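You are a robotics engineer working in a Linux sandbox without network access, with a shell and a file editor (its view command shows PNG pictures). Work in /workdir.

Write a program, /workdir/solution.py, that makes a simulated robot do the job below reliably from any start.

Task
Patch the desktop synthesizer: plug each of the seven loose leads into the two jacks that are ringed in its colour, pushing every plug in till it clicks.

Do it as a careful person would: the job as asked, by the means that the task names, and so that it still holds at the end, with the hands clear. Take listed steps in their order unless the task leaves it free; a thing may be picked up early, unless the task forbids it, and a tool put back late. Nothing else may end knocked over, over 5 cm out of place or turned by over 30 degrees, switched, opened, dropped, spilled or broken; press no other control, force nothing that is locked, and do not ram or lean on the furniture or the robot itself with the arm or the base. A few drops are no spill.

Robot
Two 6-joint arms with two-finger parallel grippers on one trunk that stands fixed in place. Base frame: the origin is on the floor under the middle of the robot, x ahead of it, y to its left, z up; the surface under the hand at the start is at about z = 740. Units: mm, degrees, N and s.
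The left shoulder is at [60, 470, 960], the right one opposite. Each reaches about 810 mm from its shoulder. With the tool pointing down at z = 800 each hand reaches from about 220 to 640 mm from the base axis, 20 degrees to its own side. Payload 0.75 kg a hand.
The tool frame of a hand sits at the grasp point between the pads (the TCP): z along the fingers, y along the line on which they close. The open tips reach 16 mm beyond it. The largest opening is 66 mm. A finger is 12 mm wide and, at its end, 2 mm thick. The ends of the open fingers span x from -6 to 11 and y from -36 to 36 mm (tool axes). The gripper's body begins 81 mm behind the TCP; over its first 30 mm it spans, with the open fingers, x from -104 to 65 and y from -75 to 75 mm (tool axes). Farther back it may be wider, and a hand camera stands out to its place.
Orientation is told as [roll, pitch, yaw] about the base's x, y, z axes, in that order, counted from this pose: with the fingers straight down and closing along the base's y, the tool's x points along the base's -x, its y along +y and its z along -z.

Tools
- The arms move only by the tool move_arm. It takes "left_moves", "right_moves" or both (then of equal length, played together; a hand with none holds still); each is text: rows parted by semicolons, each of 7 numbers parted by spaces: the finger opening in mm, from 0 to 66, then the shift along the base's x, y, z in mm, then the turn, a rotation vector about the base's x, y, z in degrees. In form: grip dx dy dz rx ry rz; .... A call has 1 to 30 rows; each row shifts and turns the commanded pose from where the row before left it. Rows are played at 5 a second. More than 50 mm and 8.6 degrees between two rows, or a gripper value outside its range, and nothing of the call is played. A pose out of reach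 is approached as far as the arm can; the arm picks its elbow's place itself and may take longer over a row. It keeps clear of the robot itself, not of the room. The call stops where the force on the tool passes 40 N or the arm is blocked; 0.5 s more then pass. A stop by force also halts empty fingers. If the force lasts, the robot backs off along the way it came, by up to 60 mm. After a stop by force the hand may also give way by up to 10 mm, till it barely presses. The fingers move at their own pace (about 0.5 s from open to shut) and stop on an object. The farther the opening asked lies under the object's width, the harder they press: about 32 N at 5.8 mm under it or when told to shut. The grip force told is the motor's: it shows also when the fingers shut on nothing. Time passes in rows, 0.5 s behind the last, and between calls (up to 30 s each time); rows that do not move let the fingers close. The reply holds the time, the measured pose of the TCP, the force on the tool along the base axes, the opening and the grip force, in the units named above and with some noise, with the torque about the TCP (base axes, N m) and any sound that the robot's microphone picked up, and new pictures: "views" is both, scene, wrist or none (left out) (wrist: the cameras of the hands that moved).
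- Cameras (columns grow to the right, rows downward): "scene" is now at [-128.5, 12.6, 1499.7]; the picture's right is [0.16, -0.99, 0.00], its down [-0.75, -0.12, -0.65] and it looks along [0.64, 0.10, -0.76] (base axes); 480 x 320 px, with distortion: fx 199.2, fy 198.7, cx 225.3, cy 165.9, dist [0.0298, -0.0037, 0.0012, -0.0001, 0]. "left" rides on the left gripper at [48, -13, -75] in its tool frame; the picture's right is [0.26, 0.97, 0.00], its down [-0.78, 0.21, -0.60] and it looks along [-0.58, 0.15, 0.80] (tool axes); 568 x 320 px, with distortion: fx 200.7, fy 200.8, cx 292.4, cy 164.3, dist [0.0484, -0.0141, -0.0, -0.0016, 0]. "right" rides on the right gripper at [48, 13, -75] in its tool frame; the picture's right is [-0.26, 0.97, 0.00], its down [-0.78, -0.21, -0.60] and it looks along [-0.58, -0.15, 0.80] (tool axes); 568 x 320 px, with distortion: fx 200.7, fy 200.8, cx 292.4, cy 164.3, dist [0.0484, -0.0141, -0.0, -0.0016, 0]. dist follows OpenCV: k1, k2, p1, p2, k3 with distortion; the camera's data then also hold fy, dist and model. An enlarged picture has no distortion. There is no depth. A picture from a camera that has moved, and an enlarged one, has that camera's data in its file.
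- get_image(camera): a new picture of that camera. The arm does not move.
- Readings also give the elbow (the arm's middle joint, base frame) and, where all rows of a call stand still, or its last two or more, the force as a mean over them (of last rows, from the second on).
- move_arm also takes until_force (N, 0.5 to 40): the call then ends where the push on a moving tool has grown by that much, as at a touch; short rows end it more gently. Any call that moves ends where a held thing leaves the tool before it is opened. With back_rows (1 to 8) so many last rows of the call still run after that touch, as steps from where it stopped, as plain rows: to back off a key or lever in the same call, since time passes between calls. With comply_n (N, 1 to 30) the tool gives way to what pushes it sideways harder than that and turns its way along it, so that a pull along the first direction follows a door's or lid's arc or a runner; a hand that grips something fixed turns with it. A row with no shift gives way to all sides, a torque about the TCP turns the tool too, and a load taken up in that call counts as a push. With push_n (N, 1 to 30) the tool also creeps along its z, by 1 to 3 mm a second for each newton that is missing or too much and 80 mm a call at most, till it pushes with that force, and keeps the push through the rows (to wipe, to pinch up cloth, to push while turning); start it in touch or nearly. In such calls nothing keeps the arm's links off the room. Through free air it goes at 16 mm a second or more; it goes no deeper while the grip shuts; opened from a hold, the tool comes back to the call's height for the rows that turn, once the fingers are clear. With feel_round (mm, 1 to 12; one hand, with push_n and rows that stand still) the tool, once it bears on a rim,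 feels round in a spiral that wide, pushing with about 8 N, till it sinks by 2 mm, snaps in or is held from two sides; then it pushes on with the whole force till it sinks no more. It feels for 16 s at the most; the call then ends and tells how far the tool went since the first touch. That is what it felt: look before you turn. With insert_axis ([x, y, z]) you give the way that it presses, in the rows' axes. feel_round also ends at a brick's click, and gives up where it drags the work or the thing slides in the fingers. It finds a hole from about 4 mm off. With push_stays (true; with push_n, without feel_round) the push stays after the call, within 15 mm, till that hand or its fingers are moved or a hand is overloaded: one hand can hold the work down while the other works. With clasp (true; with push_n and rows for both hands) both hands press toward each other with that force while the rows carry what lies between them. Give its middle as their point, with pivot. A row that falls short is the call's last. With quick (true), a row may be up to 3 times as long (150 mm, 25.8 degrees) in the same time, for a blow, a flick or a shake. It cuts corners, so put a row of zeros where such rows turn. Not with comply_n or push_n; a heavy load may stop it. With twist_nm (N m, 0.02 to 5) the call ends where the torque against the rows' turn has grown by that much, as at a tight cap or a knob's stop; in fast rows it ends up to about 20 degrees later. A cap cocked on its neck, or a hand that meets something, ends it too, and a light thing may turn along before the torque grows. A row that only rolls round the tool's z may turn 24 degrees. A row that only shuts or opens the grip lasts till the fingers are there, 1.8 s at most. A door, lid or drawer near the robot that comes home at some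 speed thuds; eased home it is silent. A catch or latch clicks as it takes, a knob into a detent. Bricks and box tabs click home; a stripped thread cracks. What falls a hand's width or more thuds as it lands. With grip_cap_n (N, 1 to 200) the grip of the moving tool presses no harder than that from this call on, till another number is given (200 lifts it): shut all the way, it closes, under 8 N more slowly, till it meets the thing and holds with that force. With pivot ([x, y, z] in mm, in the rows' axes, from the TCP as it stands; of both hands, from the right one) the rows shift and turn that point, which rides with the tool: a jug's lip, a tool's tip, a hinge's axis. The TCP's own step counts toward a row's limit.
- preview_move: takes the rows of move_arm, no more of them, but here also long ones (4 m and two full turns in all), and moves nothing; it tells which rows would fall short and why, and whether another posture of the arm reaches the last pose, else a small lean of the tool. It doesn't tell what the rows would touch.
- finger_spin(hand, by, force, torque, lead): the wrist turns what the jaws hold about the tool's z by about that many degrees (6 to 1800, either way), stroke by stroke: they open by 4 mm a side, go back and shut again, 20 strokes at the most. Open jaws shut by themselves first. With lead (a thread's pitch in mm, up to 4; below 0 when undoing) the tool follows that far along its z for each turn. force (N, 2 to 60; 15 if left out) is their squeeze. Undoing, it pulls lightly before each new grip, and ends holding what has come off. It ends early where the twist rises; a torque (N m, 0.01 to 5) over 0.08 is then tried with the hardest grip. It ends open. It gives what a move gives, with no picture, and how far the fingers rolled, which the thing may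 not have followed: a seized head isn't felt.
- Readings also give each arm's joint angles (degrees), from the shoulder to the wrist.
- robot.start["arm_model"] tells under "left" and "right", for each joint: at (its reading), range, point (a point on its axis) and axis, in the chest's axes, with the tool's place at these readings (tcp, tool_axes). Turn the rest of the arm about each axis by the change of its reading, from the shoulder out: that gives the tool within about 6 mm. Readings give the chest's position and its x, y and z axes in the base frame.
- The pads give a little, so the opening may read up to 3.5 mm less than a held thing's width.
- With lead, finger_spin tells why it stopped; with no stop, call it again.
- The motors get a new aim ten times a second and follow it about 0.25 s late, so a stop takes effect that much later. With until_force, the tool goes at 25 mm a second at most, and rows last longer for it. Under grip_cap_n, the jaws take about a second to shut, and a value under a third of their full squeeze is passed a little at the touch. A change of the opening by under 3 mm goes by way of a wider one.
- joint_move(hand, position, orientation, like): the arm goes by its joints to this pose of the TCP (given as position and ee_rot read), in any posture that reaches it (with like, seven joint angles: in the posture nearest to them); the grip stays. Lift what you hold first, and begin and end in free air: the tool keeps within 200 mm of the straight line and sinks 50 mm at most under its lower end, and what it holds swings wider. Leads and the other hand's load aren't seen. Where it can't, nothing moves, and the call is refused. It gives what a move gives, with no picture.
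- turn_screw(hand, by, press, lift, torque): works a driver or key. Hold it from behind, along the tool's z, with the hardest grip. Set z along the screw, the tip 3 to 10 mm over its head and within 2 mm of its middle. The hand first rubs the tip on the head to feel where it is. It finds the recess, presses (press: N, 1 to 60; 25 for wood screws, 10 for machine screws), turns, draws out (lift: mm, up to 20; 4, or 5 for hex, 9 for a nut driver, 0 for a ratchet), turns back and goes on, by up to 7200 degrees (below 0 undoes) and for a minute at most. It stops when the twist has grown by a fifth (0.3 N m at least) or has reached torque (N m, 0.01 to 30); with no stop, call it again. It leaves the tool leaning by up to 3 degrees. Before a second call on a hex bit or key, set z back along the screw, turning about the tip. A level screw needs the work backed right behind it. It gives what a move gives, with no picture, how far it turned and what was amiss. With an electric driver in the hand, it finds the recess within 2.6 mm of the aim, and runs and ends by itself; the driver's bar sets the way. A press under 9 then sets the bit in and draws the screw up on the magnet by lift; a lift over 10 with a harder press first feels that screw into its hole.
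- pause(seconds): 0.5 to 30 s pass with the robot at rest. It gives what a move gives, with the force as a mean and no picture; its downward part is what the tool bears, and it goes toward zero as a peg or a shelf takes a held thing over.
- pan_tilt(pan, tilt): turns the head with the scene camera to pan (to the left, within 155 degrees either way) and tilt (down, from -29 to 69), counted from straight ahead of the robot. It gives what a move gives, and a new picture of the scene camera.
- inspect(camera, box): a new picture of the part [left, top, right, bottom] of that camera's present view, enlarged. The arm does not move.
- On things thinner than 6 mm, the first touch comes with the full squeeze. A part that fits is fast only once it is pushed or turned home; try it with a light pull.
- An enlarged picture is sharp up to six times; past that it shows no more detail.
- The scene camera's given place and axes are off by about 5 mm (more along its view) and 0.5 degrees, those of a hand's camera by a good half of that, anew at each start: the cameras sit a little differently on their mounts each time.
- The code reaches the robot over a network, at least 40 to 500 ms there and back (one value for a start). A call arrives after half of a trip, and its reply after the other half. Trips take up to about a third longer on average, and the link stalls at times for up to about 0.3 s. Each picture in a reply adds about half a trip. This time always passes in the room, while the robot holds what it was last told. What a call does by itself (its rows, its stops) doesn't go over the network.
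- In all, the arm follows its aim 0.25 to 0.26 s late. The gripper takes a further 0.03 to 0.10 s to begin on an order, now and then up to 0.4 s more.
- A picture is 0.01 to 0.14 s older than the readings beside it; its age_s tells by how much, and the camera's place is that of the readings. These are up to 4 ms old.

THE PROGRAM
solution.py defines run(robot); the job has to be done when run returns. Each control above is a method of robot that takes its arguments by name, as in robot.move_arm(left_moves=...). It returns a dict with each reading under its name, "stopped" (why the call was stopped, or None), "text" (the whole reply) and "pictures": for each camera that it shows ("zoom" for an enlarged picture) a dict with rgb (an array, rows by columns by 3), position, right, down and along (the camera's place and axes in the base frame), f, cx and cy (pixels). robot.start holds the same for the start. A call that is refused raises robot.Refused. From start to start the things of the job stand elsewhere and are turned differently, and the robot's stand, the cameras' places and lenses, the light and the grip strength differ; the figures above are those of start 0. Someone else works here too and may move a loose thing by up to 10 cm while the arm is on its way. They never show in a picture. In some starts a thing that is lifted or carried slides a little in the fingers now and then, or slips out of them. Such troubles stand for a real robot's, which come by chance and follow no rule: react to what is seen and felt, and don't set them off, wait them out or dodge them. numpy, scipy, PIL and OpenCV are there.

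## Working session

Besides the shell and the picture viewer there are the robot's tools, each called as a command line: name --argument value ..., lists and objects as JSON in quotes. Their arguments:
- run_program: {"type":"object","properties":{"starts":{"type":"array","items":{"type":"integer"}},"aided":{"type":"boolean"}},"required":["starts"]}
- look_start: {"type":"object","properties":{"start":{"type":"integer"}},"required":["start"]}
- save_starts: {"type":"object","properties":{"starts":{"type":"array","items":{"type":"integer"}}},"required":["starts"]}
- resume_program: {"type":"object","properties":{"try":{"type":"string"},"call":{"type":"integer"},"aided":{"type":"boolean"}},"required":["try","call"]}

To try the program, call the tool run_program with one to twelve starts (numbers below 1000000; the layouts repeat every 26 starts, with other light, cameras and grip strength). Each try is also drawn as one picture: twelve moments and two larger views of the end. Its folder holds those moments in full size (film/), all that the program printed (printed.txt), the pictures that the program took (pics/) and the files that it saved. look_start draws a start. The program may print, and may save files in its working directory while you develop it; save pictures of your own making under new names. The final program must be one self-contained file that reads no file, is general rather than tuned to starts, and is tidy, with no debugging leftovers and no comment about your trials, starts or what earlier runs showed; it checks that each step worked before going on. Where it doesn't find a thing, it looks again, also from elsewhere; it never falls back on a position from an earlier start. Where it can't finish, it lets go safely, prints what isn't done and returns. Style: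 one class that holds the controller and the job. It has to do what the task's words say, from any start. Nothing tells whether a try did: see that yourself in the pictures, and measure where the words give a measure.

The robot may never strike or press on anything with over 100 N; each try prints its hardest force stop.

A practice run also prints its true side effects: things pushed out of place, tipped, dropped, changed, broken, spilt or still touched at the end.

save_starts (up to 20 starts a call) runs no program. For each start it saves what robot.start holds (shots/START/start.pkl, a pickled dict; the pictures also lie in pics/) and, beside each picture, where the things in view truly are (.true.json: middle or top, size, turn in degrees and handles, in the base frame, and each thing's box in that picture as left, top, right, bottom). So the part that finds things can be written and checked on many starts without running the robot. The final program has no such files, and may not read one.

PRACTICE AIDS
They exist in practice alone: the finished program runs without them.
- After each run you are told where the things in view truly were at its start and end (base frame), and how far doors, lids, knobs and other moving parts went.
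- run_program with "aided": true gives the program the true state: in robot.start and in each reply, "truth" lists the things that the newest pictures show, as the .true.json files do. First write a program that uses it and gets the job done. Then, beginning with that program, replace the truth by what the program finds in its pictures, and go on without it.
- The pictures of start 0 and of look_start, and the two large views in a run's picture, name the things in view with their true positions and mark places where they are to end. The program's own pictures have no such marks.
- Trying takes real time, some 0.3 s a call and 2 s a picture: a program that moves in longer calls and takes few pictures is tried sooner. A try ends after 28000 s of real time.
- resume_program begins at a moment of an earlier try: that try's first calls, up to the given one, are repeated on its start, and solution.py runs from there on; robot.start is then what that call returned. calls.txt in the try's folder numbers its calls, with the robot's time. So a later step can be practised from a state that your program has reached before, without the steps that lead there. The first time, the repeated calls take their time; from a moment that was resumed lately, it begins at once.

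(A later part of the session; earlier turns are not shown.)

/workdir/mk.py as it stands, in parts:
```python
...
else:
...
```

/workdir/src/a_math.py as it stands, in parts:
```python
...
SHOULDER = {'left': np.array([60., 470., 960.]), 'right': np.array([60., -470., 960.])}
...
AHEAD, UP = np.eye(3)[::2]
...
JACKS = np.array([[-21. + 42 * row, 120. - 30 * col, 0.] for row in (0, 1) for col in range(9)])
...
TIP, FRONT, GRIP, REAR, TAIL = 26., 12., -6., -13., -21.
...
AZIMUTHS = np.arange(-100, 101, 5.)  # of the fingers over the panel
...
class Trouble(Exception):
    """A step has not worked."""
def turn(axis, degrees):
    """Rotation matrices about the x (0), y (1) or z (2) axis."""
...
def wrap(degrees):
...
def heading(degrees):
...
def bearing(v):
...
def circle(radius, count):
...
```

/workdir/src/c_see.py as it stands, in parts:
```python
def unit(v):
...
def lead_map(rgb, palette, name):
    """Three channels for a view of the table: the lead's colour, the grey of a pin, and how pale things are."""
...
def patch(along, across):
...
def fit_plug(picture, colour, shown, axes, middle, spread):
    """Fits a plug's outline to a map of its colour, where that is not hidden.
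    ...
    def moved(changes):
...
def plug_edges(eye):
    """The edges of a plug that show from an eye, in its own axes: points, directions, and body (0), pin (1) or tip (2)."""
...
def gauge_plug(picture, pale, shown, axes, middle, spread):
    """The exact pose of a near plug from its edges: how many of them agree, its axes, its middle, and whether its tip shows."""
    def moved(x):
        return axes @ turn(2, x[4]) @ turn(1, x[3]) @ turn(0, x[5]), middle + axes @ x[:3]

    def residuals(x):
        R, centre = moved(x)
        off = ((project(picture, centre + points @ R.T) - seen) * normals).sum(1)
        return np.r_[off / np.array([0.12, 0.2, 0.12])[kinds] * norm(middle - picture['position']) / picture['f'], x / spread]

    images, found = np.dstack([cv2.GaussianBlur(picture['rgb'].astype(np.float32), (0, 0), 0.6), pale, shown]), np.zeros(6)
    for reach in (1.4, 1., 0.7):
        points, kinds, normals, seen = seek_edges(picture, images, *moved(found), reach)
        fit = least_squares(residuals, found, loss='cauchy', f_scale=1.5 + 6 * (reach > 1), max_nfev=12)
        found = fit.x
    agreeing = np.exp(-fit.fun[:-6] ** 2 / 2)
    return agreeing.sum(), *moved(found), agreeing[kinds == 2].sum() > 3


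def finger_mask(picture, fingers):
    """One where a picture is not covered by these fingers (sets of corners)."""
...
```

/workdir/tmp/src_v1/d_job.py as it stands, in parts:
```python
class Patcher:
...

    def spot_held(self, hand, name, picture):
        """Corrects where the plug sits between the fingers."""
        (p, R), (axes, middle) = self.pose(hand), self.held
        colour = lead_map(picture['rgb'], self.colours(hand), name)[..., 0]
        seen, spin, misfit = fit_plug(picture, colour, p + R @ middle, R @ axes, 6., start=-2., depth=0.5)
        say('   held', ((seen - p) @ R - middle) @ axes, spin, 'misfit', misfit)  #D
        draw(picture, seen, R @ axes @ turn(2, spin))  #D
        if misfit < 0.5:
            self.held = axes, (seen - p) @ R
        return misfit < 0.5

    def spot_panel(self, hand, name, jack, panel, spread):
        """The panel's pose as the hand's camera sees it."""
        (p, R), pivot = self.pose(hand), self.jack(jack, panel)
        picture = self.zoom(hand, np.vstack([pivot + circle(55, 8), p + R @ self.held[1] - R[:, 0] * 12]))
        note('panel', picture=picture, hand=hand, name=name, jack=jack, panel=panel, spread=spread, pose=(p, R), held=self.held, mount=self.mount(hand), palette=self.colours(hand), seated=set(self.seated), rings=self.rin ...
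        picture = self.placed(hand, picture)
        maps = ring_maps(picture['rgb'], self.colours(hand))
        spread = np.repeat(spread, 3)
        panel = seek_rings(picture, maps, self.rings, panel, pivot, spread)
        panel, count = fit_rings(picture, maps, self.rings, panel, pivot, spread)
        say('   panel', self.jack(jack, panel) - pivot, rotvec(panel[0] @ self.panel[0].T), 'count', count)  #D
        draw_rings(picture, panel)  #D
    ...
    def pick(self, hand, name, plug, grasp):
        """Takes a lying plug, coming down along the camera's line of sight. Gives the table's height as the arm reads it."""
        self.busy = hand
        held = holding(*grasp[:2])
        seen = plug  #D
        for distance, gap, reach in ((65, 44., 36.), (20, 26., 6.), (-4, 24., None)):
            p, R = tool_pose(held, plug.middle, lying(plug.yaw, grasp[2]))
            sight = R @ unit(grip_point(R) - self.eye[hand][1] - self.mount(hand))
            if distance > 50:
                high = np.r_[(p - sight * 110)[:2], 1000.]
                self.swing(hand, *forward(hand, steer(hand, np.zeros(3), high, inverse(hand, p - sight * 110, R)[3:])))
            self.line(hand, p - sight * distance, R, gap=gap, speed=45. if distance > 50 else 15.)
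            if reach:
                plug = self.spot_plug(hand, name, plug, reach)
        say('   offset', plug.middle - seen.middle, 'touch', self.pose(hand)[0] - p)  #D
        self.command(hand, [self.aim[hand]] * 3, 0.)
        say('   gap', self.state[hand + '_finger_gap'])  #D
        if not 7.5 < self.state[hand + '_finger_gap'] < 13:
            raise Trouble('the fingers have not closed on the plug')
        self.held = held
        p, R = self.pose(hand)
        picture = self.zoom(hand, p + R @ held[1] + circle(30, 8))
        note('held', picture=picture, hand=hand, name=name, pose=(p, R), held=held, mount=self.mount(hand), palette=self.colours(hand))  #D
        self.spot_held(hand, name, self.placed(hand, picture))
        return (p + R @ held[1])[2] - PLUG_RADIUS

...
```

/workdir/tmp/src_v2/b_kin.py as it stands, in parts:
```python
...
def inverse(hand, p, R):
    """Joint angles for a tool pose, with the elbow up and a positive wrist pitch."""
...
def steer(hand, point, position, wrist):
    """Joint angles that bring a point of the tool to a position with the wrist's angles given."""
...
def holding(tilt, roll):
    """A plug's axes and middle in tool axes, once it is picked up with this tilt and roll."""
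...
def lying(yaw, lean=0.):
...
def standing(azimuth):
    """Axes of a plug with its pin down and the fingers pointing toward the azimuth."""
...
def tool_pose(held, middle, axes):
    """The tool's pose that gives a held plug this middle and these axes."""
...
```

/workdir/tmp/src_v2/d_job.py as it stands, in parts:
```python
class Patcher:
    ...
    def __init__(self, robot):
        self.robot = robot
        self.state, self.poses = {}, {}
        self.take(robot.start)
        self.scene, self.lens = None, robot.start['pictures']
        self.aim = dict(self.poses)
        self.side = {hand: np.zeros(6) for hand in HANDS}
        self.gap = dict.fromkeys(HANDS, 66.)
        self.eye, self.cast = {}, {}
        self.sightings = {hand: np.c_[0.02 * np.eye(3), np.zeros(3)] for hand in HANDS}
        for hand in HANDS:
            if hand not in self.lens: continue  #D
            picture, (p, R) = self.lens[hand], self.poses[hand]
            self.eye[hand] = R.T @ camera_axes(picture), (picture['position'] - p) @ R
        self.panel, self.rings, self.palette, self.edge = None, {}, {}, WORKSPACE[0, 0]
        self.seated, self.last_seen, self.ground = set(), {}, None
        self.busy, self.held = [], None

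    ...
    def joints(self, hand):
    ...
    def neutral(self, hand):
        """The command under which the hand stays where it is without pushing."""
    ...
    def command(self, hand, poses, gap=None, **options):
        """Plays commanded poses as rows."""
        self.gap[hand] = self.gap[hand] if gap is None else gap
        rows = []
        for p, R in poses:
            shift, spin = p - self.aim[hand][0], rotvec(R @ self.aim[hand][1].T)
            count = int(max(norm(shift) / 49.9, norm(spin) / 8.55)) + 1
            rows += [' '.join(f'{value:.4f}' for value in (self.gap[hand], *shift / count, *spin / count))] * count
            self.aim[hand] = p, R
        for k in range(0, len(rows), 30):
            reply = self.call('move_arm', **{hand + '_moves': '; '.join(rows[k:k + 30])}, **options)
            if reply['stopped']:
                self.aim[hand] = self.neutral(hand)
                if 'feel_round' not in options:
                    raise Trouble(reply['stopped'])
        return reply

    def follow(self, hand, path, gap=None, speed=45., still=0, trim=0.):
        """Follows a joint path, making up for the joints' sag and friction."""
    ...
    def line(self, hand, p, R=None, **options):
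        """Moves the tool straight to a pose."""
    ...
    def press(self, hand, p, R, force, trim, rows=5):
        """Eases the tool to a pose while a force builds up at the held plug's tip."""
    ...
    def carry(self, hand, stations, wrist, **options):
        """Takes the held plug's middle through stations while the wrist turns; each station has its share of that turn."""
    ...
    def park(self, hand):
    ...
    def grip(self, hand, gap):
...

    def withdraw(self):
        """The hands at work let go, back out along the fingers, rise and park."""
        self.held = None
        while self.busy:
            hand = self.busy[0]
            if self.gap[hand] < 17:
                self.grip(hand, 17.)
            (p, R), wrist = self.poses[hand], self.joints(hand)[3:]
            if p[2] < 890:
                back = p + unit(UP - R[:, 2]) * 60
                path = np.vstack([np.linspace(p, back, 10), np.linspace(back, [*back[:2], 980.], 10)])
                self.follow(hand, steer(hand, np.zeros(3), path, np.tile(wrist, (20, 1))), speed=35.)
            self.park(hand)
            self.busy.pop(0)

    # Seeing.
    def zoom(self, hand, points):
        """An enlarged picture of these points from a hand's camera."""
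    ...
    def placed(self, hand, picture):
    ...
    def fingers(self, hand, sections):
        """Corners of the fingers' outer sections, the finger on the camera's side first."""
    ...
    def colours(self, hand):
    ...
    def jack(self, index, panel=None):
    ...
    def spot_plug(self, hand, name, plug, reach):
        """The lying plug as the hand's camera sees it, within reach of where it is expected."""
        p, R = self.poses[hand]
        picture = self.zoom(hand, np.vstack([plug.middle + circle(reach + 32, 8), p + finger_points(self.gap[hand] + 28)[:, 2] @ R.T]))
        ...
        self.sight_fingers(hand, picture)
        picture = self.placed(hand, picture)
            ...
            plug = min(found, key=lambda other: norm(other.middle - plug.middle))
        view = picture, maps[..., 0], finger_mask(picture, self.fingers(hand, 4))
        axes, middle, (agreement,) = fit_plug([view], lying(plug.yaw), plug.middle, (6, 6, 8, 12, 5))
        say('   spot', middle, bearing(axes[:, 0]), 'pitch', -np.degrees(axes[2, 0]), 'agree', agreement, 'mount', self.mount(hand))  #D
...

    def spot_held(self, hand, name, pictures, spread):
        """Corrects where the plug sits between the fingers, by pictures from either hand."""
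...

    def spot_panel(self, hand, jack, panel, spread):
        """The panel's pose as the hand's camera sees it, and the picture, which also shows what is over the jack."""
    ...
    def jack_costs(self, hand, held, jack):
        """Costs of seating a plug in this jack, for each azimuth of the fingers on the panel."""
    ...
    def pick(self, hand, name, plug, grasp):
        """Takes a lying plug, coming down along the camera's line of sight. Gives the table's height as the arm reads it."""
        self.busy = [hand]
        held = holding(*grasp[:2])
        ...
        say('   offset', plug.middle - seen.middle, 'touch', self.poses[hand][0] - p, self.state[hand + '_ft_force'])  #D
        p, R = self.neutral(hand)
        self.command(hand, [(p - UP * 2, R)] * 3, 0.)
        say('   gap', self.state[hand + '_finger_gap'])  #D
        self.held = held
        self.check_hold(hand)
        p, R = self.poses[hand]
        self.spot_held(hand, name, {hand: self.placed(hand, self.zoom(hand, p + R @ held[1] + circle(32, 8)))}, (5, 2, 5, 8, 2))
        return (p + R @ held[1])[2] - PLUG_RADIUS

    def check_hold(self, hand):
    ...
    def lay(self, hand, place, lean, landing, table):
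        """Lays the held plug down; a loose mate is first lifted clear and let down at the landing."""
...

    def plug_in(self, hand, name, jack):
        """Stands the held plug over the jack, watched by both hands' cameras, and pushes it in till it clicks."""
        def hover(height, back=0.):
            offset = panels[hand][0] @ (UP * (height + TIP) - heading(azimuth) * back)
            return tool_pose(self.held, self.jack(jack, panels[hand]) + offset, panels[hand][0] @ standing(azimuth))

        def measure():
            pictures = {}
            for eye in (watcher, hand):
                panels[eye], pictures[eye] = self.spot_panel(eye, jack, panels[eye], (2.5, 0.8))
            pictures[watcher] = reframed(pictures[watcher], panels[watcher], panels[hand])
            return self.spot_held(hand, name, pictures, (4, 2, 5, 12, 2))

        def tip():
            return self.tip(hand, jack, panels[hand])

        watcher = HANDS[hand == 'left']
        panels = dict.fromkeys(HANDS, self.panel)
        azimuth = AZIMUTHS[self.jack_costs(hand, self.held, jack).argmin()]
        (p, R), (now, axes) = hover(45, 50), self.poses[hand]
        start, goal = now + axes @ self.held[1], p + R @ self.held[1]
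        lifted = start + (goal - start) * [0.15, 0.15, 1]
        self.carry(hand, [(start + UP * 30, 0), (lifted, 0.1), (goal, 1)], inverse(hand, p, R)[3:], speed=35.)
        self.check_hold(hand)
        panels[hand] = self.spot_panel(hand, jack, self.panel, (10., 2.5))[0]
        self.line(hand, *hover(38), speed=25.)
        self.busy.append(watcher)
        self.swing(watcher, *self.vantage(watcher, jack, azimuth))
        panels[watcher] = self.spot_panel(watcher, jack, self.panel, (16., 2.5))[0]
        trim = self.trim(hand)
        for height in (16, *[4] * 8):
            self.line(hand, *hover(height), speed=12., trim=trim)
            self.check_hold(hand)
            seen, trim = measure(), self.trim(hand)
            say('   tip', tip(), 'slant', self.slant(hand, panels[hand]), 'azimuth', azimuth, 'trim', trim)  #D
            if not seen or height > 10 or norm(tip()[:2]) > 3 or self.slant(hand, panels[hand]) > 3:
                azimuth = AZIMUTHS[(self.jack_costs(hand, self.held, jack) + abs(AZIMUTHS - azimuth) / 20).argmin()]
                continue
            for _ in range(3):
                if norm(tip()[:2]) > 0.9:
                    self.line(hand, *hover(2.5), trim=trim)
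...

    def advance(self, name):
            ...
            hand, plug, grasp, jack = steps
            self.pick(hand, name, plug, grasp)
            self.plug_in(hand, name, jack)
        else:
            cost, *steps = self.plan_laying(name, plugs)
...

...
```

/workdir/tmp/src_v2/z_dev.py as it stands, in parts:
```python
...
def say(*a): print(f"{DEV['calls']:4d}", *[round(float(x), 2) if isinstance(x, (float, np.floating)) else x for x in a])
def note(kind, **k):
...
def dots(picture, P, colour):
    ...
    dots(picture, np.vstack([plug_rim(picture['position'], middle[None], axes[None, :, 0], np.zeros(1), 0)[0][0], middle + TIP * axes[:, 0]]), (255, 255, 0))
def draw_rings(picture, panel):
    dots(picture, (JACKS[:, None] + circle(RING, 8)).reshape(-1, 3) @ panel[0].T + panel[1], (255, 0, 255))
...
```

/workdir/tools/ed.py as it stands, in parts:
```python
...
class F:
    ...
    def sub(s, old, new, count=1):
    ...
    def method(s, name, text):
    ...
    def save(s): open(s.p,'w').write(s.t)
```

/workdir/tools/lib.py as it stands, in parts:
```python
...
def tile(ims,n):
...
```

```bash
cd /workdir && cat > tmp/e1.py <<'E'
exec(open('/workdir/tools/ed.py').read())
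D=F('d_job')
D.sub("self.busy, self.held = [], None","self.busy, self.held, self.facets = None, None, None")
D.method('withdraw','''
    def withdraw(self):
        """The hand at work lets go, backs out along its fingers, rises and parks."""
        hand, self.held = self.busy, None
        if hand:
            if self.gap[hand] < 17:
                self.grip(hand, 17.)
            (p, R), wrist = self.poses[hand], self.joints(hand)[3:]
            if p[2] < 890:
                back = p + unit(UP - R[:, 2]) * 60
                path = np.vstack([np.linspace(p, back, 10), np.linspace(back, [*back[:2], 980.], 10)])
                self.follow(hand, steer(hand, np.zeros(3), path, np.tile(wrist, (20, 1))), speed=35.)
            self.park(hand)
        self.busy = None
''')
D.sub("""                if 'feel_round' not in options:
                    raise Trouble(reply['stopped'])""","""                raise Trouble(reply['stopped'])""")
D.sub("""        view = picture, maps[..., 0], finger_mask(picture, self.fingers(hand, 4))
        axes, middle, (agreement,) = fit_plug([view], lying(plug.yaw), plug.middle, (6, 6, 8, 12, 5))""",
"""        shown = finger_mask(picture, self.fingers(hand, 4))
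        axes, middle, agreement = fit_plug(picture, maps[..., 0], shown, lying(plug.yaw), plug.middle, (6, 6, 8, 12, 5))""")
D.method('spot_held','''
    def spot_held(self, hand, name, picture):
        """Measures where the plug sits between the fingers; an earlier measure stands unless the picture shows a slip."""
        p, R = self.poses[hand]
        axes, middle = R @ self.held[0], p + R @ self.held[1]
        maps, shown = lead_map(picture['rgb'], self.colours(hand), name), finger_mask(picture, self.fingers(hand, 3)[:1])
        note('held', picture=picture, hand=hand, name=name, pose=(p, R), held=self.held, facets=self.facets, gap=self.state[hand + '_finger_gap'], palettes=[self.colours(hand)])  #D
        pale, pitch, needed = maps[..., 2], 12, 25
        if self.facets is not None:
            pale, pitch = 0 * pale, 4
            needed = max(needed, 10 + gauge_plug(picture, pale, shown, R @ self.facets, middle, (0.4, 0.2, 0.2, 0.5, 0.5, 4))[0])
        _, rough, _ = fit_plug(picture, maps[..., 0], shown, axes, middle, (5, 2, 2, 5, 2))
        count, facets, middle = max((gauge_plug(picture, pale, shown, axes @ turn(1, tilt) @ turn(0, roll), rough, (3, 2, 3, pitch, 3, 20))
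                                     for roll in range(-20, 40, 10) for tilt in (0, pitch)), key=lambda fit: fit[0])
        say('   held', ((middle - p) @ R - self.held[1]) @ self.held[0], 'pitch', -np.degrees(facets[:, 0] @ axes[:, 2]), 'count', round(count), 'needed', round(needed), 'angle', np.degrees(np.arccos(facets[:, 0] @ R[:, 2])), 'SLIP' * int(count > needed and self.facets is not None))  #D
        if count > needed:
            up = unit(np.cross(facets[:, 0], axes[:, 1]))
            self.held = R.T @ np.c_[facets[:, 0], np.cross(up, facets[:, 0]), up], (middle - p) @ R
            self.facets = R.T @ facets
        if self.facets is not None:  #D
            draw_edges(picture, p + R @ self.held[1], R @ self.facets)  #D
''')
D.method('vantage','')
D.sub("self.busy = [hand]","self.busy = hand")
D.sub("""        p, R = self.neutral(hand)
        self.command(hand, [(p - UP * 2, R)] * 3, 0.)
""","""        p, R = self.neutral(hand)
        try:
            self.command(hand, [(p - UP, R)] * 3, 0.)
        except Trouble:
            say('   STOP in closing')  #D
            self.grip(hand, 0.)
""")
D.sub("""        self.held = held
        self.check_hold(hand)
        p, R = self.poses[hand]
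        self.spot_held(hand, name, {hand: self.placed(hand, self.zoom(hand, p + R @ held[1] + circle(32, 8)))}, (5, 2, 5, 8, 2))
""","""        self.held, self.facets = held, None
        self.check_hold(hand)
        p, R = self.poses[hand]
        self.spot_held(hand, name, self.placed(hand, self.zoom(hand, p + (held[1] + patch((-20, 38), (-10, 10)) @ held[0].T) @ R.T)))
""")
D.method('tip','''
    def tip(self, hand):
        """Where the held plug's tip is."""
        p, R = self.poses[hand]
        return p + R @ (self.held[1] + TIP * self.held[0][:, 0])
''')
D.method('slant','''
    def sight_jack(self, hand, jack, spread):
        """Renews the hand's own idea of the jack: its hole's place and its axes. Gives the picture."""
        self.socket, picture = self.spot_panel(hand, jack, self.socket, spread)
        offset = (self.jack(jack, self.socket) - self.tip(hand)) @ self.socket[0]
        self.hole = self.tip(hand) + self.panel[0] @ offset
        self.socket = self.socket[0], self.hole - self.socket[0] @ JACKS[jack]
        say('   tip', -offset, 'slant', np.degrees(np.arccos(-self.poses[hand][1] @ self.held[0][:, 0] @ self.socket[0][:, 2])))  #D
        return picture

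    def push(self, hand, force, trim):
        """Pushes the held plug down where it is. Tells whether it clicked."""
        p, R = self.poses[hand]
        reply = self.press(hand, p - UP * 2.5, R, -force * UP, trim, rows=3)
        say('   push', force, (self.tip(hand) - self.hole) @ self.panel[0], self.state[hand + '_ft_force'])  #D
        return 'snap' in str(reply.get('heard'))
''')
D.method('plug_in','''
    def plug_in(self, hand, name, jack):
        """Stands the held plug over the jack, glides its tip into the hole and pushes it in till it clicks."""
        def hover(height):
            return tool_pose(self.held, self.hole + aside + height * glide - TIP * axes[:, 0], axes)

        def depth():
            return self.hole[2] - self.tip(hand)[2]

        azimuth = AZIMUTHS[self.jack_costs(hand, self.held, jack).argmin()]
        self.socket, self.hole, aside = self.panel, self.jack(jack), np.zeros(3)
        axes = self.panel[0] @ standing(azimuth)
        radial = bearing(self.hole - SHOULDER[hand])
        oblique = wrap(bearing(axes[:, 2] * -1) - radial)
        glide = UP - 0.9 * heading(radial + np.copysign(np.clip(abs(oblique), 25, 65), oblique))
        (p, R), (now, turned) = hover(45), self.poses[hand]
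        start, goal = now + turned @ self.held[1], p + R @ self.held[1]
        lifted = start + (goal - start) * [0.15, 0.15, 1]
        self.carry(hand, [(start + UP * 30, 0), (lifted, 0.1), (goal, 1)], inverse(hand, p, R)[3:], speed=35.)
        self.check_hold(hand)
        self.sight_jack(hand, jack, (10., 2.5))
        axes = self.socket[0] @ standing(azimuth)
        say('   azimuth', azimuth, 'oblique', oblique, 'glide', glide)  #D
        for attempt in range(5):
            self.line(hand, *hover(14), speed=20.)
            self.line(hand, *hover(9))
            self.check_hold(hand)
            self.spot_held(hand, name, self.sight_jack(hand, jack, (2.5, 1.)))
            for height in (5, 2, -1.5):
                trim = self.trim(hand)
                self.line(hand, *hover(height), trim=trim)
            clicked = self.push(hand, 7., trim)
            if depth() > 3.5:
                self.spot_held(hand, name, self.sight_jack(hand, jack, (2.5, 1.)))  #D
                for force in (13., 19., 25.):
                    if clicked := clicked or self.push(hand, force, trim):
                        self.seated.add(jack)
                        self.command(hand, [self.neutral(hand)] * 2)  #D
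                        self.spot_held(hand, name, self.sight_jack(hand, jack, (2.5, 1.)))  #D
                        return
            picture = self.sight_jack(hand, jack, (2.5, 1.))
            self.spot_held(hand, name, picture)
            if depth() < 3:
                sight = self.tip(hand) - picture['position']
                slide = sight * -depth() / -(sight @ self.socket[0][:, 2])
                self.held = self.held[0], self.held[1] + slide @ self.poses[hand][1]
                self.sight_jack(hand, jack, (2.5, 1.))  #D
                say('   MISS slide', slide @ unit(sight))  #D
            p, R = self.poses[hand]
            self.line(hand, p + UP * (depth() + 10), R, speed=8.)
        raise Trouble('the plug has not clicked in')
''')
D.sub("""            self.pick(hand, name, plug, grasp)
            self.plug_in(hand, name, jack)
""","""            table = self.pick(hand, name, plug, grasp)
            try:
                self.plug_in(hand, name, jack)
            except Trouble:
                if self.held:
                    self.lay(hand, plug, grasp[2], None, table)
                raise
""")
D.sub("self.seated, self.last_seen, self.ground = set(), {}, None","self.seated, self.last_seen, self.ground = set(), {}, None\n        self.socket, self.hole = None, None")
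D.save()
C=F('c_see')
C.sub("how many of them agree, its axes, its middle, and whether its tip shows.","how many of them agree, its axes and its middle.")
C.sub("""    agreeing = np.exp(-fit.fun[:-6] ** 2 / 2)
    return agreeing.sum(), *moved(found), agreeing[kinds == 2].sum() > 3""","""    return np.exp(-fit.fun[:-6] ** 2 / 2).sum(), *moved(found)""")
C.save()
Z=F('z_dev')
Z.sub("def draw_rings(","def draw_edges(picture, middle, axes):\n    dots(picture, middle + plug_edges((picture['position'] - middle) @ axes)[0][::2] @ axes.T, (255, 255, 0))\ndef draw_rings(")
Z.save()
E
python3 tmp/e1.py && python3 - <<'E'
exec(open('/workdir/tools/lib.py').read())
print(standing(30.), tool_pose(holding(40.,180.),np.zeros(3),standing(30.))[1][:,2])
E
```

```text
[[-0.    0.5  -0.87]
 [-0.   -0.87 -0.5 ]
 [-1.    0.    0.  ]] [ 0.66  0.38 -0.64]
```

```bash
cd /workdir && ./mk.py limit=2
```

```text
(no output)
```

run_program --starts '[0,3,5,7]'

```text
start 0: the program ran to its end; ended at 194 s after 157 calls; force stops 0; side effects: none; picture: runs/024_start0/film.png
truly, at the start (base frame, mm): red jack plug middle [489.0, -483.0, 745.0], turned -162.0 degrees; red jack plug middle [479.0, -442.0, 745.0], turned -123.0 degrees; yellow bay lead middle [266.0, 320.0, 727.0]; yellow jack plug middle [347.0, 301.0, 745.0], turned -32.0 degrees; yellow jack plug middle [330.0, 264.0, 745.0], turned 157.0 degrees; green bay lead middle [554.0, -202.0, 743.0]; green jack plug middle [482.0, -256.0, 745.0], turned -172.0 degrees; green jack plug middle [466.0, -219.0, 745.0], turned -166.0 degrees; blue bay lead middle [296.0, -128.0, 744.0]; blue jack plug middle [310.0, -40.0, 745.0], turned 30.0 degrees; blue jack plug middle [347.0, -54.0, 745.0],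 turned 44.0 degrees; purple bay lead middle [440.0, 190.0, 743.0]; purple jack plug middle [510.0, 245.0, 745.0], turned 2.0 degrees; purple jack plug middle [527.0, 209.0, 745.0], turned 14.0 degrees; orange bay lead middle [300.0, 429.0, 749.0]; orange jack plug middle [386.0, 405.0, 745.0], turned -62.0 degrees
truly, at the end (base frame, mm): red bay lead middle [565.0, -430.0, 743.0]; red jack plug middle [489.0, -483.0, 745.0], turned -162.0 degrees; red jack plug middle [479.0, -442.0, 745.0], turned -123.0 degrees; yellow bay lead middle [266.0, 320.0, 727.0]; yellow jack plug middle [347.0, 301.0, 745.0], turned -32.0 degrees; yellow jack plug middle [330.0, 264.0, 745.0], turned 157.0 degrees; green bay lead middle [401.0, 14.0, 797.0]; green jack plug middle [411.0, 80.0, 792.0], turned 63.0 degrees; green jack plug middle [425.0, -39.0, 792.0], turned 106.0 degrees; blue bay lead middle [472.0, -9.0, 817.0]; blue jack plug middle [467.0, -34.0, 792.0], turned 51.0 degrees; blue jack plug middle [418.0, 21.0, 792.0], turned 106.0 degrees; purple bay lead middle [440.0, 190.0, 743.0]; purple jack plug middle [510.0, 245.0, 745.0], turned 2.0 degrees; purple jack plug middle [527.0, 209.0, 745.0], turned 14.0 degrees; orange bay lead middle [300.0, 429.0, 749.0]
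 155 == end t=193.5 real=282 seated=[1, 3, 5, 14]

start 3: the program ran to its end; ended at 217 s after 191 calls; force stops 0; side effects: none; picture: runs/024_start3/film.png
truly, at the start (base frame, mm): red bay lead middle [535.0, -437.0, 743.0]; red jack plug middle [444.0, -434.0, 746.0], turned -15.0 degrees; red jack plug middle [456.0, -392.0, 745.0], turned 151.0 degrees; yellow bay lead middle [310.0, 345.0, 750.0]; yellow jack plug middle [400.0, 345.0, 745.0], turned -46.0 degrees; yellow jack plug middle [391.0, 306.0, 745.0], turned -43.0 degrees; green bay lead middle [536.0, -307.0, 750.0]; green jack plug middle [449.0, -328.0, 745.0], turned 148.0 degrees; green jack plug middle [449.0, -288.0, 745.0], turned 150.0 degrees; blue bay lead middle [294.0, 31.0, 744.0]; blue jack plug middle [330.0, 113.0, 745.0], turned 16.0 degrees; blue jack plug middle [362.0, 90.0, 745.0], turned 29.0 degrees; purple bay lead middle [370.0, 207.0, 743.0]; purple jack plug middle [457.0, 228.0, 745.0], turned -21.0 degrees; purple jack plug middle [458.0, 188.0, 745.0], turned -9.0 degrees; orange bay lead middle [291.0, 458.0, 745.0]
truly, at the end (base frame, mm): red bay lead middle [535.0, -437.0, 743.0]; red jack plug middle [444.0, -434.0, 746.0], turned -15.0 degrees; red jack plug middle [456.0, -392.0, 745.0], turned 151.0 degrees; yellow bay lead middle [310.0, 345.0, 750.0]; yellow jack plug middle [400.0, 345.0, 745.0], turned -46.0 degrees; yellow jack plug middle [391.0, 306.0, 745.0], turned -43.0 degrees; green bay lead middle [445.0, 31.0, 820.0]; green jack plug middle [438.0, -31.0, 792.0], turned -5.0 degrees; green jack plug middle [437.0, 89.0, 792.0], turned 12.0 degrees; blue bay lead middle [456.0, 7.0, 808.0]; blue jack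 plug middle [437.0, 29.0, 792.0], turned -87.0 degrees; blue jack plug middle [480.0, -31.0, 792.0], turned -95.0 degrees; purple bay lead middle [370.0, 207.0, 743.0]; purple jack plug middle [457.0, 228.0, 745.0], turned -22.0 degrees; purple jack plug middle [458.0, 188.0, 745.0], turned -9.0 degrees; orange bay lead middle [291.0, 458.0, 745.0]
 187 == end t=216.4 real=340 seated=[1, 3, 5, 14]

start 5: the program ran to its end; ended at 239 s after 176 calls; force stops 3, the hardest at 41 N; side effects: none; picture: runs/024_start5/film.png
truly, at the start (base frame, mm): red bay lead middle [388.0, -447.0, 744.0]; red jack plug middle [312.0, -495.0, 745.0], turned 162.0 degrees; red jack plug middle [299.0, -457.0, 745.0], turned 176.0 degrees; yellow bay lead middle [404.0, 297.0, 751.0]; yellow jack plug middle [486.0, 332.0, 745.0], turned -22.0 degrees; yellow jack plug middle [492.0, 293.0, 745.0], turned -41.0 degrees; green bay lead middle [485.0, -210.0, 750.0]; green jack plug middle [415.0, -266.0, 745.0], turned 173.0 degrees; green jack plug middle [398.0, -230.0, 745.0], turned 174.0 degrees; blue bay lead middle [296.0, -73.0, 744.0]; blue jack plug middle [256.0, 7.0, 745.0], turned 66.0 degrees; blue jack plug middle [295.0, 17.0, 745.0], turned 79.0 degrees; purple bay lead middle [263.0, 182.0, 743.0]; purple jack plug middle [347.0, 213.0, 745.0], turned -6.0 degrees; purple jack plug middle [353.0, 174.0, 745.0], turned 4.0 degrees; orange bay lead middle [338.0, 253.0, 748.0]
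truly, at the end (base frame, mm): red bay lead middle [388.0, -447.0, 744.0]; red jack plug middle [312.0, -495.0, 745.0], turned 162.0 degrees; red jack plug middle [299.0, -457.0, 745.0], turned 176.0 degrees; yellow bay lead middle [404.0, 297.0, 751.0]; yellow jack plug middle [486.0, 332.0, 745.0], turned -22.0 degrees; yellow jack plug middle [492.0, 293.0, 745.0], turned -41.0 degrees; green bay lead middle [334.0, -38.0, 777.0]; green jack plug middle [367.0, -44.0, 792.0], turned 117.0 degrees; green jack plug middle [292.0, -125.0, 745.0], turned 168.0 degrees; blue bay lead middle [390.0, -25.0, 809.0]; blue jack plug middle [409.0, -47.0, 792.0], turned -70.0 degrees; purple bay lead middle [263.0, 180.0, 743.0]; purple jack plug middle [347.0, 213.0, 745.0], turned -5.0 degrees; purple jack plug middle [352.0, 173.0, 745.0], turned 7.0 degrees; orange bay lead middle [338.0, 253.0, 748.0]; orange jack plug middle [421.0, 289.0, 745.0], turned -81.0 degrees
green lead: stopped in row 3 (right hand): the force on the tool passed its limit at 41 N (the readings are fr
green lead: stopped in row 3 (right hand): the force on the tool passed its limit at 40 N (the readings are fr
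green lead: stopped in row 3 (right hand): the force on the tool passed its limit at 40 N (the readings are fr
 174 == end t=238.0 real=338 seated=[3, 5, 14]

start 7: the program ran to its end; ended at 294 s after 213 calls; force stops 4, the hardest at 40 N; side effects: none; picture: runs/024_start7/film.png
truly, at the start (base frame, mm): red bay lead middle [432.0, -573.0, 744.0]; red jack plug middle [342.0, -564.0, 745.0], turned 125.0 degrees; red jack plug middle [355.0, -526.0, 745.0], turned 138.0 degrees; yellow bay lead middle [457.0, 243.0, 749.0]; yellow jack plug middle [546.0, 254.0, 745.0], turned -13.0 degrees; green bay lead middle [518.0, -340.0, 750.0]; green jack plug middle [438.0, -381.0, 745.0], turned 161.0 degrees; green jack plug middle [429.0, -342.0, 745.0], turned 162.0 degrees; blue bay lead middle [324.0, -134.0, 744.0]; blue jack plug middle [305.0, -47.0, 745.0], turned 51.0 degrees; blue jack plug middle [345.0, -47.0, 745.0], turned 65.0 degrees; purple bay lead middle [358.0, 207.0, 743.0]; purple jack plug middle [439.0, 170.0, 745.0], turned -60.0 degrees; purple jack plug middle [416.0, 138.0, 745.0], turned -46.0 degrees; orange bay lead middle [342.0, 303.0, 751.0]; orange jack plug middle [412.0, 358.0, 745.0], turned -2.0 degrees
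truly, at the end (base frame, mm): red bay lead middle [432.0, -573.0, 744.0]; red jack plug middle [342.0, -564.0, 745.0], turned 125.0 degrees; red jack plug middle [355.0, -526.0, 745.0], turned 138.0 degrees; yellow bay lead middle [457.0, 243.0, 749.0]; yellow jack plug middle [546.0, 254.0, 745.0], turned -13.0 degrees; green bay lead middle [382.0, -181.0, 776.0]; green jack plug middle [368.0, -278.0, 745.0], turned 48.0 degrees; green jack plug middle [417.0, -149.0, 793.0], turned -133.0 degrees; blue bay lead middle [378.0, -128.0, 774.0]; blue jack plug middle [412.0, -90.0, 792.0], turned 72.0 degrees; blue jack plug middle [348.0, -183.0, 748.0], turned 2.0 degrees; purple bay lead middle [358.0, 207.0, 743.0]; purple jack plug middle [439.0, 170.0, 745.0], turned -60.0 degrees; purple jack plug middle [416.0, 138.0, 745.0], turned -46.0 degrees; orange bay lead middle [342.0, 303.0, 751.0]; orange jack plug middle [412.0, 358.0, 745.0], turned -2.0 degrees
green lead: stopped in row 3 (right hand): the force on the tool passed its limit at 40 N (the readings are fr
green lead: stopped in row 3 (right hand): the force on the tool passed its limit at 40 N (the readings are fr
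green lead: stopped in row 3 (right hand): the force on the tool passed its limit at 40 N (the readings are fr
green lead: stopped in row 3 (right hand): the force on the tool passed its limit at 40 N (the readings are fr
 211 == end t=293.2 real=426 seated=[3, 5]
```

```bash
cd /workdir && grep -v " miss \|seen\|panel " runs/024_start0/out.txt | cut -c1-150; grep -h "tip\|MISS\|SLIP\|push\|==\|lead\|STOP" runs/024_start3/out.txt | cut -c1-120
```

```text
  13 == blue t=4.7 real=11 seated=[]
  16  plugging 0.65 ['right', Plug(middle=array([346.3, -65.6, 745.2]), yaw=70.0), array([ 35., 180.,  12.]), 3]
  19    spot [349.9 -56.9 737.6] 70.83 pitch 11.41 agree 0.89 mount [ 0.2  1.6 -0.1]
  21    spot [346.4 -58.8 738.5] 68.62 pitch 5.24 agree 0.94 mount [ 1.4  1.2 -2.7]
  22    offset [ 0.1  6.8 -6.7] touch [ 5.4 -2.6  7.3] [-4.2, -14.0, 22.5]
  23    gap 10.0
  24    held [-1.7 -0.  -2.9] pitch 2.82 count 61 needed 25 angle 52.19 
  26    tip [-12.2 -42.3  47.3] slant 2.17
  26    azimuth 70.0 oblique 24.29 glide [-0.2 -0.9  1. ]
  29    tip [-3.3 -5.2  6.9] slant 0.41
  29    held [-0.7 -0.6  2.2] pitch -0.58 count 40 needed 49 angle 52.76 
  33    push 7.0 [-1.  -2.4 -7.3] [1.3, 2.1, 4.8]
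  34    tip [-1.4 -1.4 -7.2] slant 1.24
  34    held [ 2.8  0.1 -0. ] pitch -2.91 count 41 needed 40 angle 55.09 SLIP
  35    push 13.0 [ -1.7  -6.1 -14.1] [1.5, 3.8, 9.0]
  36    heard snap move_arm
  36    push 19.0 [ -1.5  -6.8 -16.3] [3.4, 5.7, 17.8]
  38    tip [ -2.1  -6.  -16.2] slant 6.23
  38    held [ 1.   0.5 -4.3] pitch -15.19 count 37 needed 38 angle 70.54 
  41 == blue t=43.0 real=69 seated=[3]
  43  plugging inf []
  43  laying 0.35 ['right', Plug(middle=array([322.2, -37. , 745.2]), yaw=160.0), array([ 15., 180.,   0.]), Plug(middle=array([ 359.6, -116.2,  745.2
  46    spot [317.2 -20.  743.9] 151.98 pitch -5.74 agree 0.95 mount [ 1.5  1.2 -2.9]
  48    spot [316.4 -21.9 745.5] 150.98 pitch -2.36 agree 0.97 mount [ 1.5  1.2 -3. ]
  49    offset [-5.8 15.2  0.3] touch [0.2 0.3 0. ] [4.4, 6.2, 7.9]
  50    gap 9.2
  51    held [-0.3  0.5  0.9] pitch 16.12 count 59 needed 25 angle 58.66 
  56 == blue t=64.5 real=98 seated=[3]
  58  plugging 1.25 ['right', Plug(middle=array([ 364. , -130. ,  745.2]), yaw=-90.00000000000001), array([ 30., 180.,  12.]), 14]
  61    spot [ 358.6 -111.4  739.3] -93.62 pitch -1.15 agree 0.89 mount [ 1.5  1.2 -3. ]
  63    spot [ 359.2 -113.8  737.4] -94.44 pitch -1.62 agree 0.93 mount [ 1.5  1.2 -3. ]
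  64    offset [-4.8 16.2 -7.8] touch [-2.4 -1.3  6.1] [-10.5, -14.2, 17.4]
  65    gap 10.0
  66    held [-1.4 -0.2 -1.8] pitch 7.68 count 63 needed 25 angle 52.3 
  68    tip [-24.4 -27.6  47. ] slant 2.22
  68    azimuth 15.0 oblique -23.75 glide [-0.8 -0.3  1. ]
  71    tip [-8.3 -1.4  8.3] slant 0.11
  71    held [0.3 0.4 0.2] pitch -5.41 count 34 needed 52 angle 57.72 
  75    push 7.0 [ 1.   0.1 -6.7] [0.3, 1.1, 7.0]
  76    tip [ 1.5  0.7 -6.5] slant 0.64
  76    held [ 8.   0.6 -0.7] pitch -34.89 count 33 needed 43 angle 89.93 
  77    push 13.0 [ 0.9  0.1 -7.6] [-1.6, -3.1, 15.9]
  78    push 19.0 [ 0.6  0.1 -9.2] [-1.5, -0.7, 22.9]
  79    heard snap move_arm
  79    push 25.0 [ -2.5   0.5 -13.8] [-2.7, -2.6, 26.6]
  81    tip [ -2.6   0.4 -13.5] slant 4.34
  81    held [ 5.3  0.5 -1.6] pitch -19.64 count 35 needed 43 angle 72.38 
  84 == green t=98.1 real=145 seated=[3, 14]
  87  plugging inf []
  87  laying 0.49 ['right', Plug(middle=array([ 470.6, -229. ,  745.2]), yaw=-153.73077431353332), array([-15.,   0.,  12.]), Plug(middle=array([ 363.
  90    spot [ 466.2 -210.8  743.8] -155.08 pitch 19.44 agree 0.93 mount [ 1.5  1.2 -3. ]
  92    spot [ 463.4 -211.9  742.5] -153.39 pitch 16.73 agree 0.91 mount [ 1.5  1.2 -3. ]
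  93    offset [-7.2 17.1 -2.7] touch [2.8 3.1 6.3] [-2.6, 0.9, 17.8]
  94    gap 9.2
  95    held [ 4.5 -0.6 -5.2] pitch -0.28 count 50 needed 25 angle 105.28 
 103 == green t=132.5 real=196 seated=[3, 14]
 105  plugging 0.17 ['right', Plug(middle=array([ 363.9, -157.8,  745.2]), yaw=-69.99999999999999), array([ 40., 180.,   0.]), 5]
 108    spot [ 357.3 -142.5  736.4] -62.52 pitch 15.23 agree 0.88 mount [ 1.5  1.2 -3. ]
 110    spot [ 358.  -145.7  734.1] -62.33 pitch 17.58 agree 0.93 mount [ 1.5  1.2 -3. ]
 111    offset [ -5.9  12.1 -11.1] touch [-3.4  0.5  5.9] [-10.2, -8.0, 16.8]
 112    gap 10.2
 113    held [-0.6 -0.   0.7] pitch 15.94 count 56 needed 25 angle 33.85 
 115    tip [-16.  -46.1  41.1] slant 2.45
 115    azimuth 65.0 oblique 23.57 glide [-0.2 -0.9  1. ]
 118    tip [-4.1 -6.2  7.8] slant 0.41
 118    held [-1.  -0.1  1.5] pitch -0.31 count 42 needed 51 angle 34.18 
 122    push 7.0 [ 0.3 -0.2 -7.3] [4.4, 3.1, 5.7]
 123    tip [ 0.2  0.9 -7.1] slant 0.57
 123    held [-1.3  0.   1.7] pitch -3.27 count 43 needed 50 angle 37.12 
 124    heard snap move_arm
 124    push 13.0 [ -0.4  -1.7 -14.7] [2.8, 2.7, 11.2]
 126    tip [ -0.5  -0.8 -14.2] slant 1.21
 126    held [3.5 0.4 1. ] pitch -24.79 count 35 needed 41 angle 59.64 
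 129 == green t=162.2 real=235 seated=[3, 5, 14]
 131  plugging 0.56 ['right', Plug(middle=array([314.9,  81.9, 745.2]), yaw=110.0), array([ 35., 180., -12.]), 1]
 134    spot [316.4  94.8 745.3] 107.16 pitch 13.44 agree 0.91 mount [ 1.5  1.2 -3. ]
 136    spot [314.8  93.6 743.8] 109.1 pitch -7.1 agree 0.87 mount [ 1.5  1.2 -3. ]
 137    offset [-0.1 11.7 -1.4] touch [0.5 0.3 5.6] [-8.4, -17.4, 16.6]
 138    gap 9.3
 139    held [-1.3  0.2  0. ] pitch 1.05 count 58 needed 25 angle 53.96 
 141    tip [-22.9 -34.4  44.1] slant 1.85
 141    azimuth 25.0 oblique -24.42 glide [-0.8 -0.5  1. ]
 144    tip [-7.6 -2.5  7.1] slant 0.16
 144    held [-0.4 -0.2  1.6] pitch -1.78 count 39 needed 44 angle 55.73 
 148    push 7.0 [ 0.5 -0.1 -7. ] [3.6, 4.7, 5.9]
 149    tip [ 0.7  0.5 -6.8] slant 1.16
 149    held [10.7  0.   2.3] pitch 4.9 count 27 needed 52 angle 49.08 
 150    heard snap move_arm
 150    push 13.0 [ -1.2  -0.6 -14.1] [1.4, 4.3, 11.2]
 152    tip [ -0.9   0.2 -13.9] slant 2.68
 152    held [ 4.4 -0.1  1.2] pitch -18.45 count 32 needed 45 angle 72.8 
 155 == end t=193.5 real=282 seated=[1, 3, 5, 14]
  17 == blue t=5.0 real=13 seated=[]
  32    tip [-11.6  40.9  40.1] slant 2.81
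  35    tip [-3.9  6.2  8.2] slant 0.13
  39    push 7.0 [ 1.5  0.1 -7.5] [5.4, -5.5, 7.6]
  40    tip [ 0.4 -0.1 -7. ] slant 0.86
  41    push 13.0 [  1.    3.  -14.5] [5.9, -5.7, 12.5]
  43    tip [  0.1   2.9 -13.7] slant 2.76
  46 == blue t=38.1 real=64 seated=[3]
  64 == blue t=66.2 real=102 seated=[3]
  78    tip [-37.4  10.5  50.4] slant 2.36
  81    tip [-5.5  4.2 10.7] slant 0.23
  85    push 7.0 [ 0.4  0.6 -7.4] [2.8, -3.2, 5.9]
  86    tip [-0.1  0.5 -7. ] slant 0.57
  87    push 13.0 [ -0.8   1.2 -14. ] [1.9, -1.3, 12.5]
  89    tip [ -1.4   1.2 -13.6] slant 1.44
  92 == green t=95.5 real=152 seated=[3, 14]
 113 == green t=128.6 real=200 seated=[3, 14]
 127    tip [-48.7   3.5  45.2] slant 0.35
 130    tip [-6.3  3.4  8.2] slant 0.21
 134    push 7.0 [ 0.8  0.7 -6.9] [3.4, -4.3, 4.9]
 135    tip [ 0.2  0.3 -6.9] slant 1.38
 136    push 13.0 [ 0.4  0.7 -8.8] [5.8, -5.6, 13.6]
 137    push 19.0 [ -2.6   1.3 -14.2] [2.5, -1.6, 17.3]
 139    tip [ -3.4   1.  -13.6] slant 4.72
 142 == green t=161.6 real=245 seated=[1, 3, 14]
 159 == green t=184.2 real=275 seated=[1, 3, 14]
 173    tip [-48.3  11.1  40.6] slant 0.49
 176    tip [-7.8  4.9  8.8] slant 0.16
 180    push 7.0 [ 1.2  0.4 -7.6] [3.9, -3.9, 6.1]
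 181    tip [ 0.4  0.4 -7.3] slant 1.21
 182    push 13.0 [ -0.9   1.7 -14.1] [3.1, -4.6, 11.0]
 184    tip [ -1.5   1.2 -13.6] slant 2.69
 187 == end t=216.4 real=340 seated=[1, 3, 5, 14]
```

```bash
cd /workdir && grep -v "seen\|panel " runs/024_start5/out.txt | cut -c1-210 | awk '/== green/{f=1} f' | tail -62
```

```text
 112    spot [ 410.4 -236.7  740.9] -156.91 pitch -2.8 agree 0.83 mount [3.  1.3 1.8]
green lead: stopped in row 3 (right hand): the force on the tool passed its limit at 40 N (the readings are from after the stop); the commanded pose is now the measured one
 114     miss [-2.8  0.2  4.2] [  46.5  -11.8  140.1 -107.3   23.1  -59.1]
 115 == green t=146.6 real=196 seated=[3, 14]
 117  plugging inf []
 117  laying 1.04 ['right', Plug(middle=array([ 417.6, -224.7,  745.2]), yaw=-155.8798547689253), array([-35.,   0.,  12.]), Plug(middle=array([ 292.9, -126. ,  745.2]), yaw=-73.0), array([308.6, 173.6, 745.2])
 119     miss [ 0.1 -0.8 -2.1] [ 45.3  19.4 126.  -79.8  22.  -89.5]
 120    spot [ 408.2 -237.7  742.6] -157.71 pitch -5.66 agree 0.92 mount [3.  1.3 1.8]
 121     miss [ 0.6 -1.6 -1.1] [  44.5   26.7  127.9 -100.4   22.6  -66.2]
 122    spot [ 409.9 -237.1  743.9] -157.0 pitch -3.78 agree 0.9 mount [ 4.1  2.  -0.6]
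 123     miss [-0.4  0.5  7.9] [  44.1   29.1  127.7 -109.6   23.   -57.3]
 123    offset [ -7.7 -12.3  -1.3] touch [-0.2  0.5  5.9] [-18.6, -11.4, 27.3]
 124    gap 9.2
 125    held [0.  0.2 0.5] pitch 0.86 count 50 needed 25 angle 124.14 
 126     miss [ 0.  -4.4  4.8] [  43.6  -25.7  125.1 -110.    22.9  -56.9]
 128     miss [-1.  -0.5  0.9] [62.8 31.3 55.9 81.8 25.  39.3]
 129     miss [-0.7 -0.2 -1.5] [ 44.2  22.1 127.3  82.6  24.9  39. ]
 130     miss [1.  0.3 4.2] [ 43.8  29.1 126.7  97.   25.5  22.5]
 132     miss [-0.1 -2.2  3.3] [ 41.2 -11.  138.   95.3  25.7  24.3]
 133 == green t=183.3 real=244 seated=[3, 14]
 135  plugging 0.15 ['right', Plug(middle=array([289.3, 172.3, 745.2]), yaw=90.0), array([ 40., 180.,   0.]), 5]
 137     miss [ 2.3  0.3 -1. ] [ 63.7  52.2  63.1  32.4  32.1 131.1]
 138    spot [272.6 165.3 746.2] 90.22 pitch 3.74 agree 0.93 mount [ 4.1  2.  -0.6]
 139     miss [0.4 0.4 0.1] [ 66.2  54.8  67.   37.4  25.4 126.5]
 140    spot [274.4 166.6 744.3] 89.58 pitch 5.25 agree 0.96 mount [ 4.1  2.  -0.5]
 141     miss [2.8 0.7 4.9] [ 66.4  57.9  64.6  38.1  24.2 126.2]
 141    offset [-14.9  -5.7  -0.9] touch [2.5 1.  2.9] [-4.8, -15.3, 10.4]
 142    gap 9.2
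 143    held [-3.5  0.2 -0.8] pitch 2.2 count 57 needed 25 angle 47.8 
 144     miss [-0.  -0.8 -1.6] [ 65.6  21.5 115.2 -84.8  27.2 113.1]
 145    tip [-25.8  -9.4  44.3] slant 0.79
 145    azimuth 30.0 oblique -25.65 glide [-0.8 -0.4  1. ]
 146     miss [-0.7 -1.7 -1.8] [ 64.5  27.6 112.9 -91.6  28.1 120.6]
 147     miss [-0.9 -1.5 -2.2] [ 64.1  28.8 111.9 -91.8  27.7 120.7]
 148    tip [-7.7 -5.4  6.1] slant 0.42
 148    held [-0.8 -0.4  2.2] pitch -1.17 count 38 needed 47 angle 48.96 
 149     miss [-0.2  0.5  0.3] [ 63.9  29.6 110.8 -91.7  27.8 120.4]
 150     miss [-0.4 -0.3  0.7] [ 63.6  30.1 110.3 -91.6  27.6 120.3]
 151     miss [ 0.   0.1 -0.2] [ 63.3  31.2 109.6 -92.6  27.5 121.1]
 152    push 7.0 [ 0.8  0.  -7.8] [1.3, 3.1, 5.4]
 153    tip [ 1.1  0.4 -7.7] slant 0.78
 153    held [ 8.9  0.3 -1.7] pitch 37.87 count 28 needed 43 angle 10.86 
 154    heard snap move_arm
 154    push 13.0 [ -0.6  -0.3 -14. ] [1.9, 1.7, 12.7]
 156    tip [  0.   -0.3 -14. ] slant 1.7
 156    held [ 4.8 -0.1 -0.4] pitch 6.11 count 34 needed 38 angle 41.69 
 158     miss [-0.8  1.4 -0.8] [ 65.    7.1 118.2 -94.3  26.8 124.5]
 159 == green t=217.6 real=304 seated=[3, 5, 14]
 161  plugging inf []
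 161  laying 1.18 ['right', Plug(middle=array([ 318.3, -127.7,  745.2]), yaw=-114.20856239852758), array([  0., 180.,  12.]), Plug(middle=array([ 292.9, -126. ,  745.2]), yaw=-93.0), None]
 163     miss [-0.6 -0.9  1.1] [ 61.4  24.1 108.7 -16.2  47.5   6.6]
 164    spot [ 304.6 -138.5  742.7] -118.7 pitch -10.55 agree 0.8 mount [ 4.1  2.1 -0.6]
 165     miss [-0.2 -1.1 -0.8] [ 60.5  31.2 106.5 -17.5  43.9  11.8]
 166    spot [ 305.2 -138.3  744. ] -118.8 pitch -6.07 agree 0.81 mount [ 4.1  2.1 -0.6]
 167     miss [-5.4 -3.6  5.2] [ 60.   33.8 104.  -17.3  44.4  11.3]
 167    offset [-13.1 -10.6  -1.2] touch [-4.4 -3.1  3.6] [-16.0, -17.1, 25.3]
 168    gap 9.2
 169    held [-4.2  0.7 -0.6] pitch 6.49 count 48 needed 25 angle 83.5 
 170     miss [ 0.8 -1.4 -0.9] [ 62.8  23.1 105.3 -17.4  50.5  -9.8]
 171     miss [ 0.8 -0.   2.4] [ 63.   34.5 102.9 -19.2  45.4  -7.7]
 173     miss [-1.1  1.   2.3] [ 63.8  -1.1 111.4 -19.4  45.6  -7.5]
 174 == end t=238.0 real=338 seated=[3, 5, 14]
```

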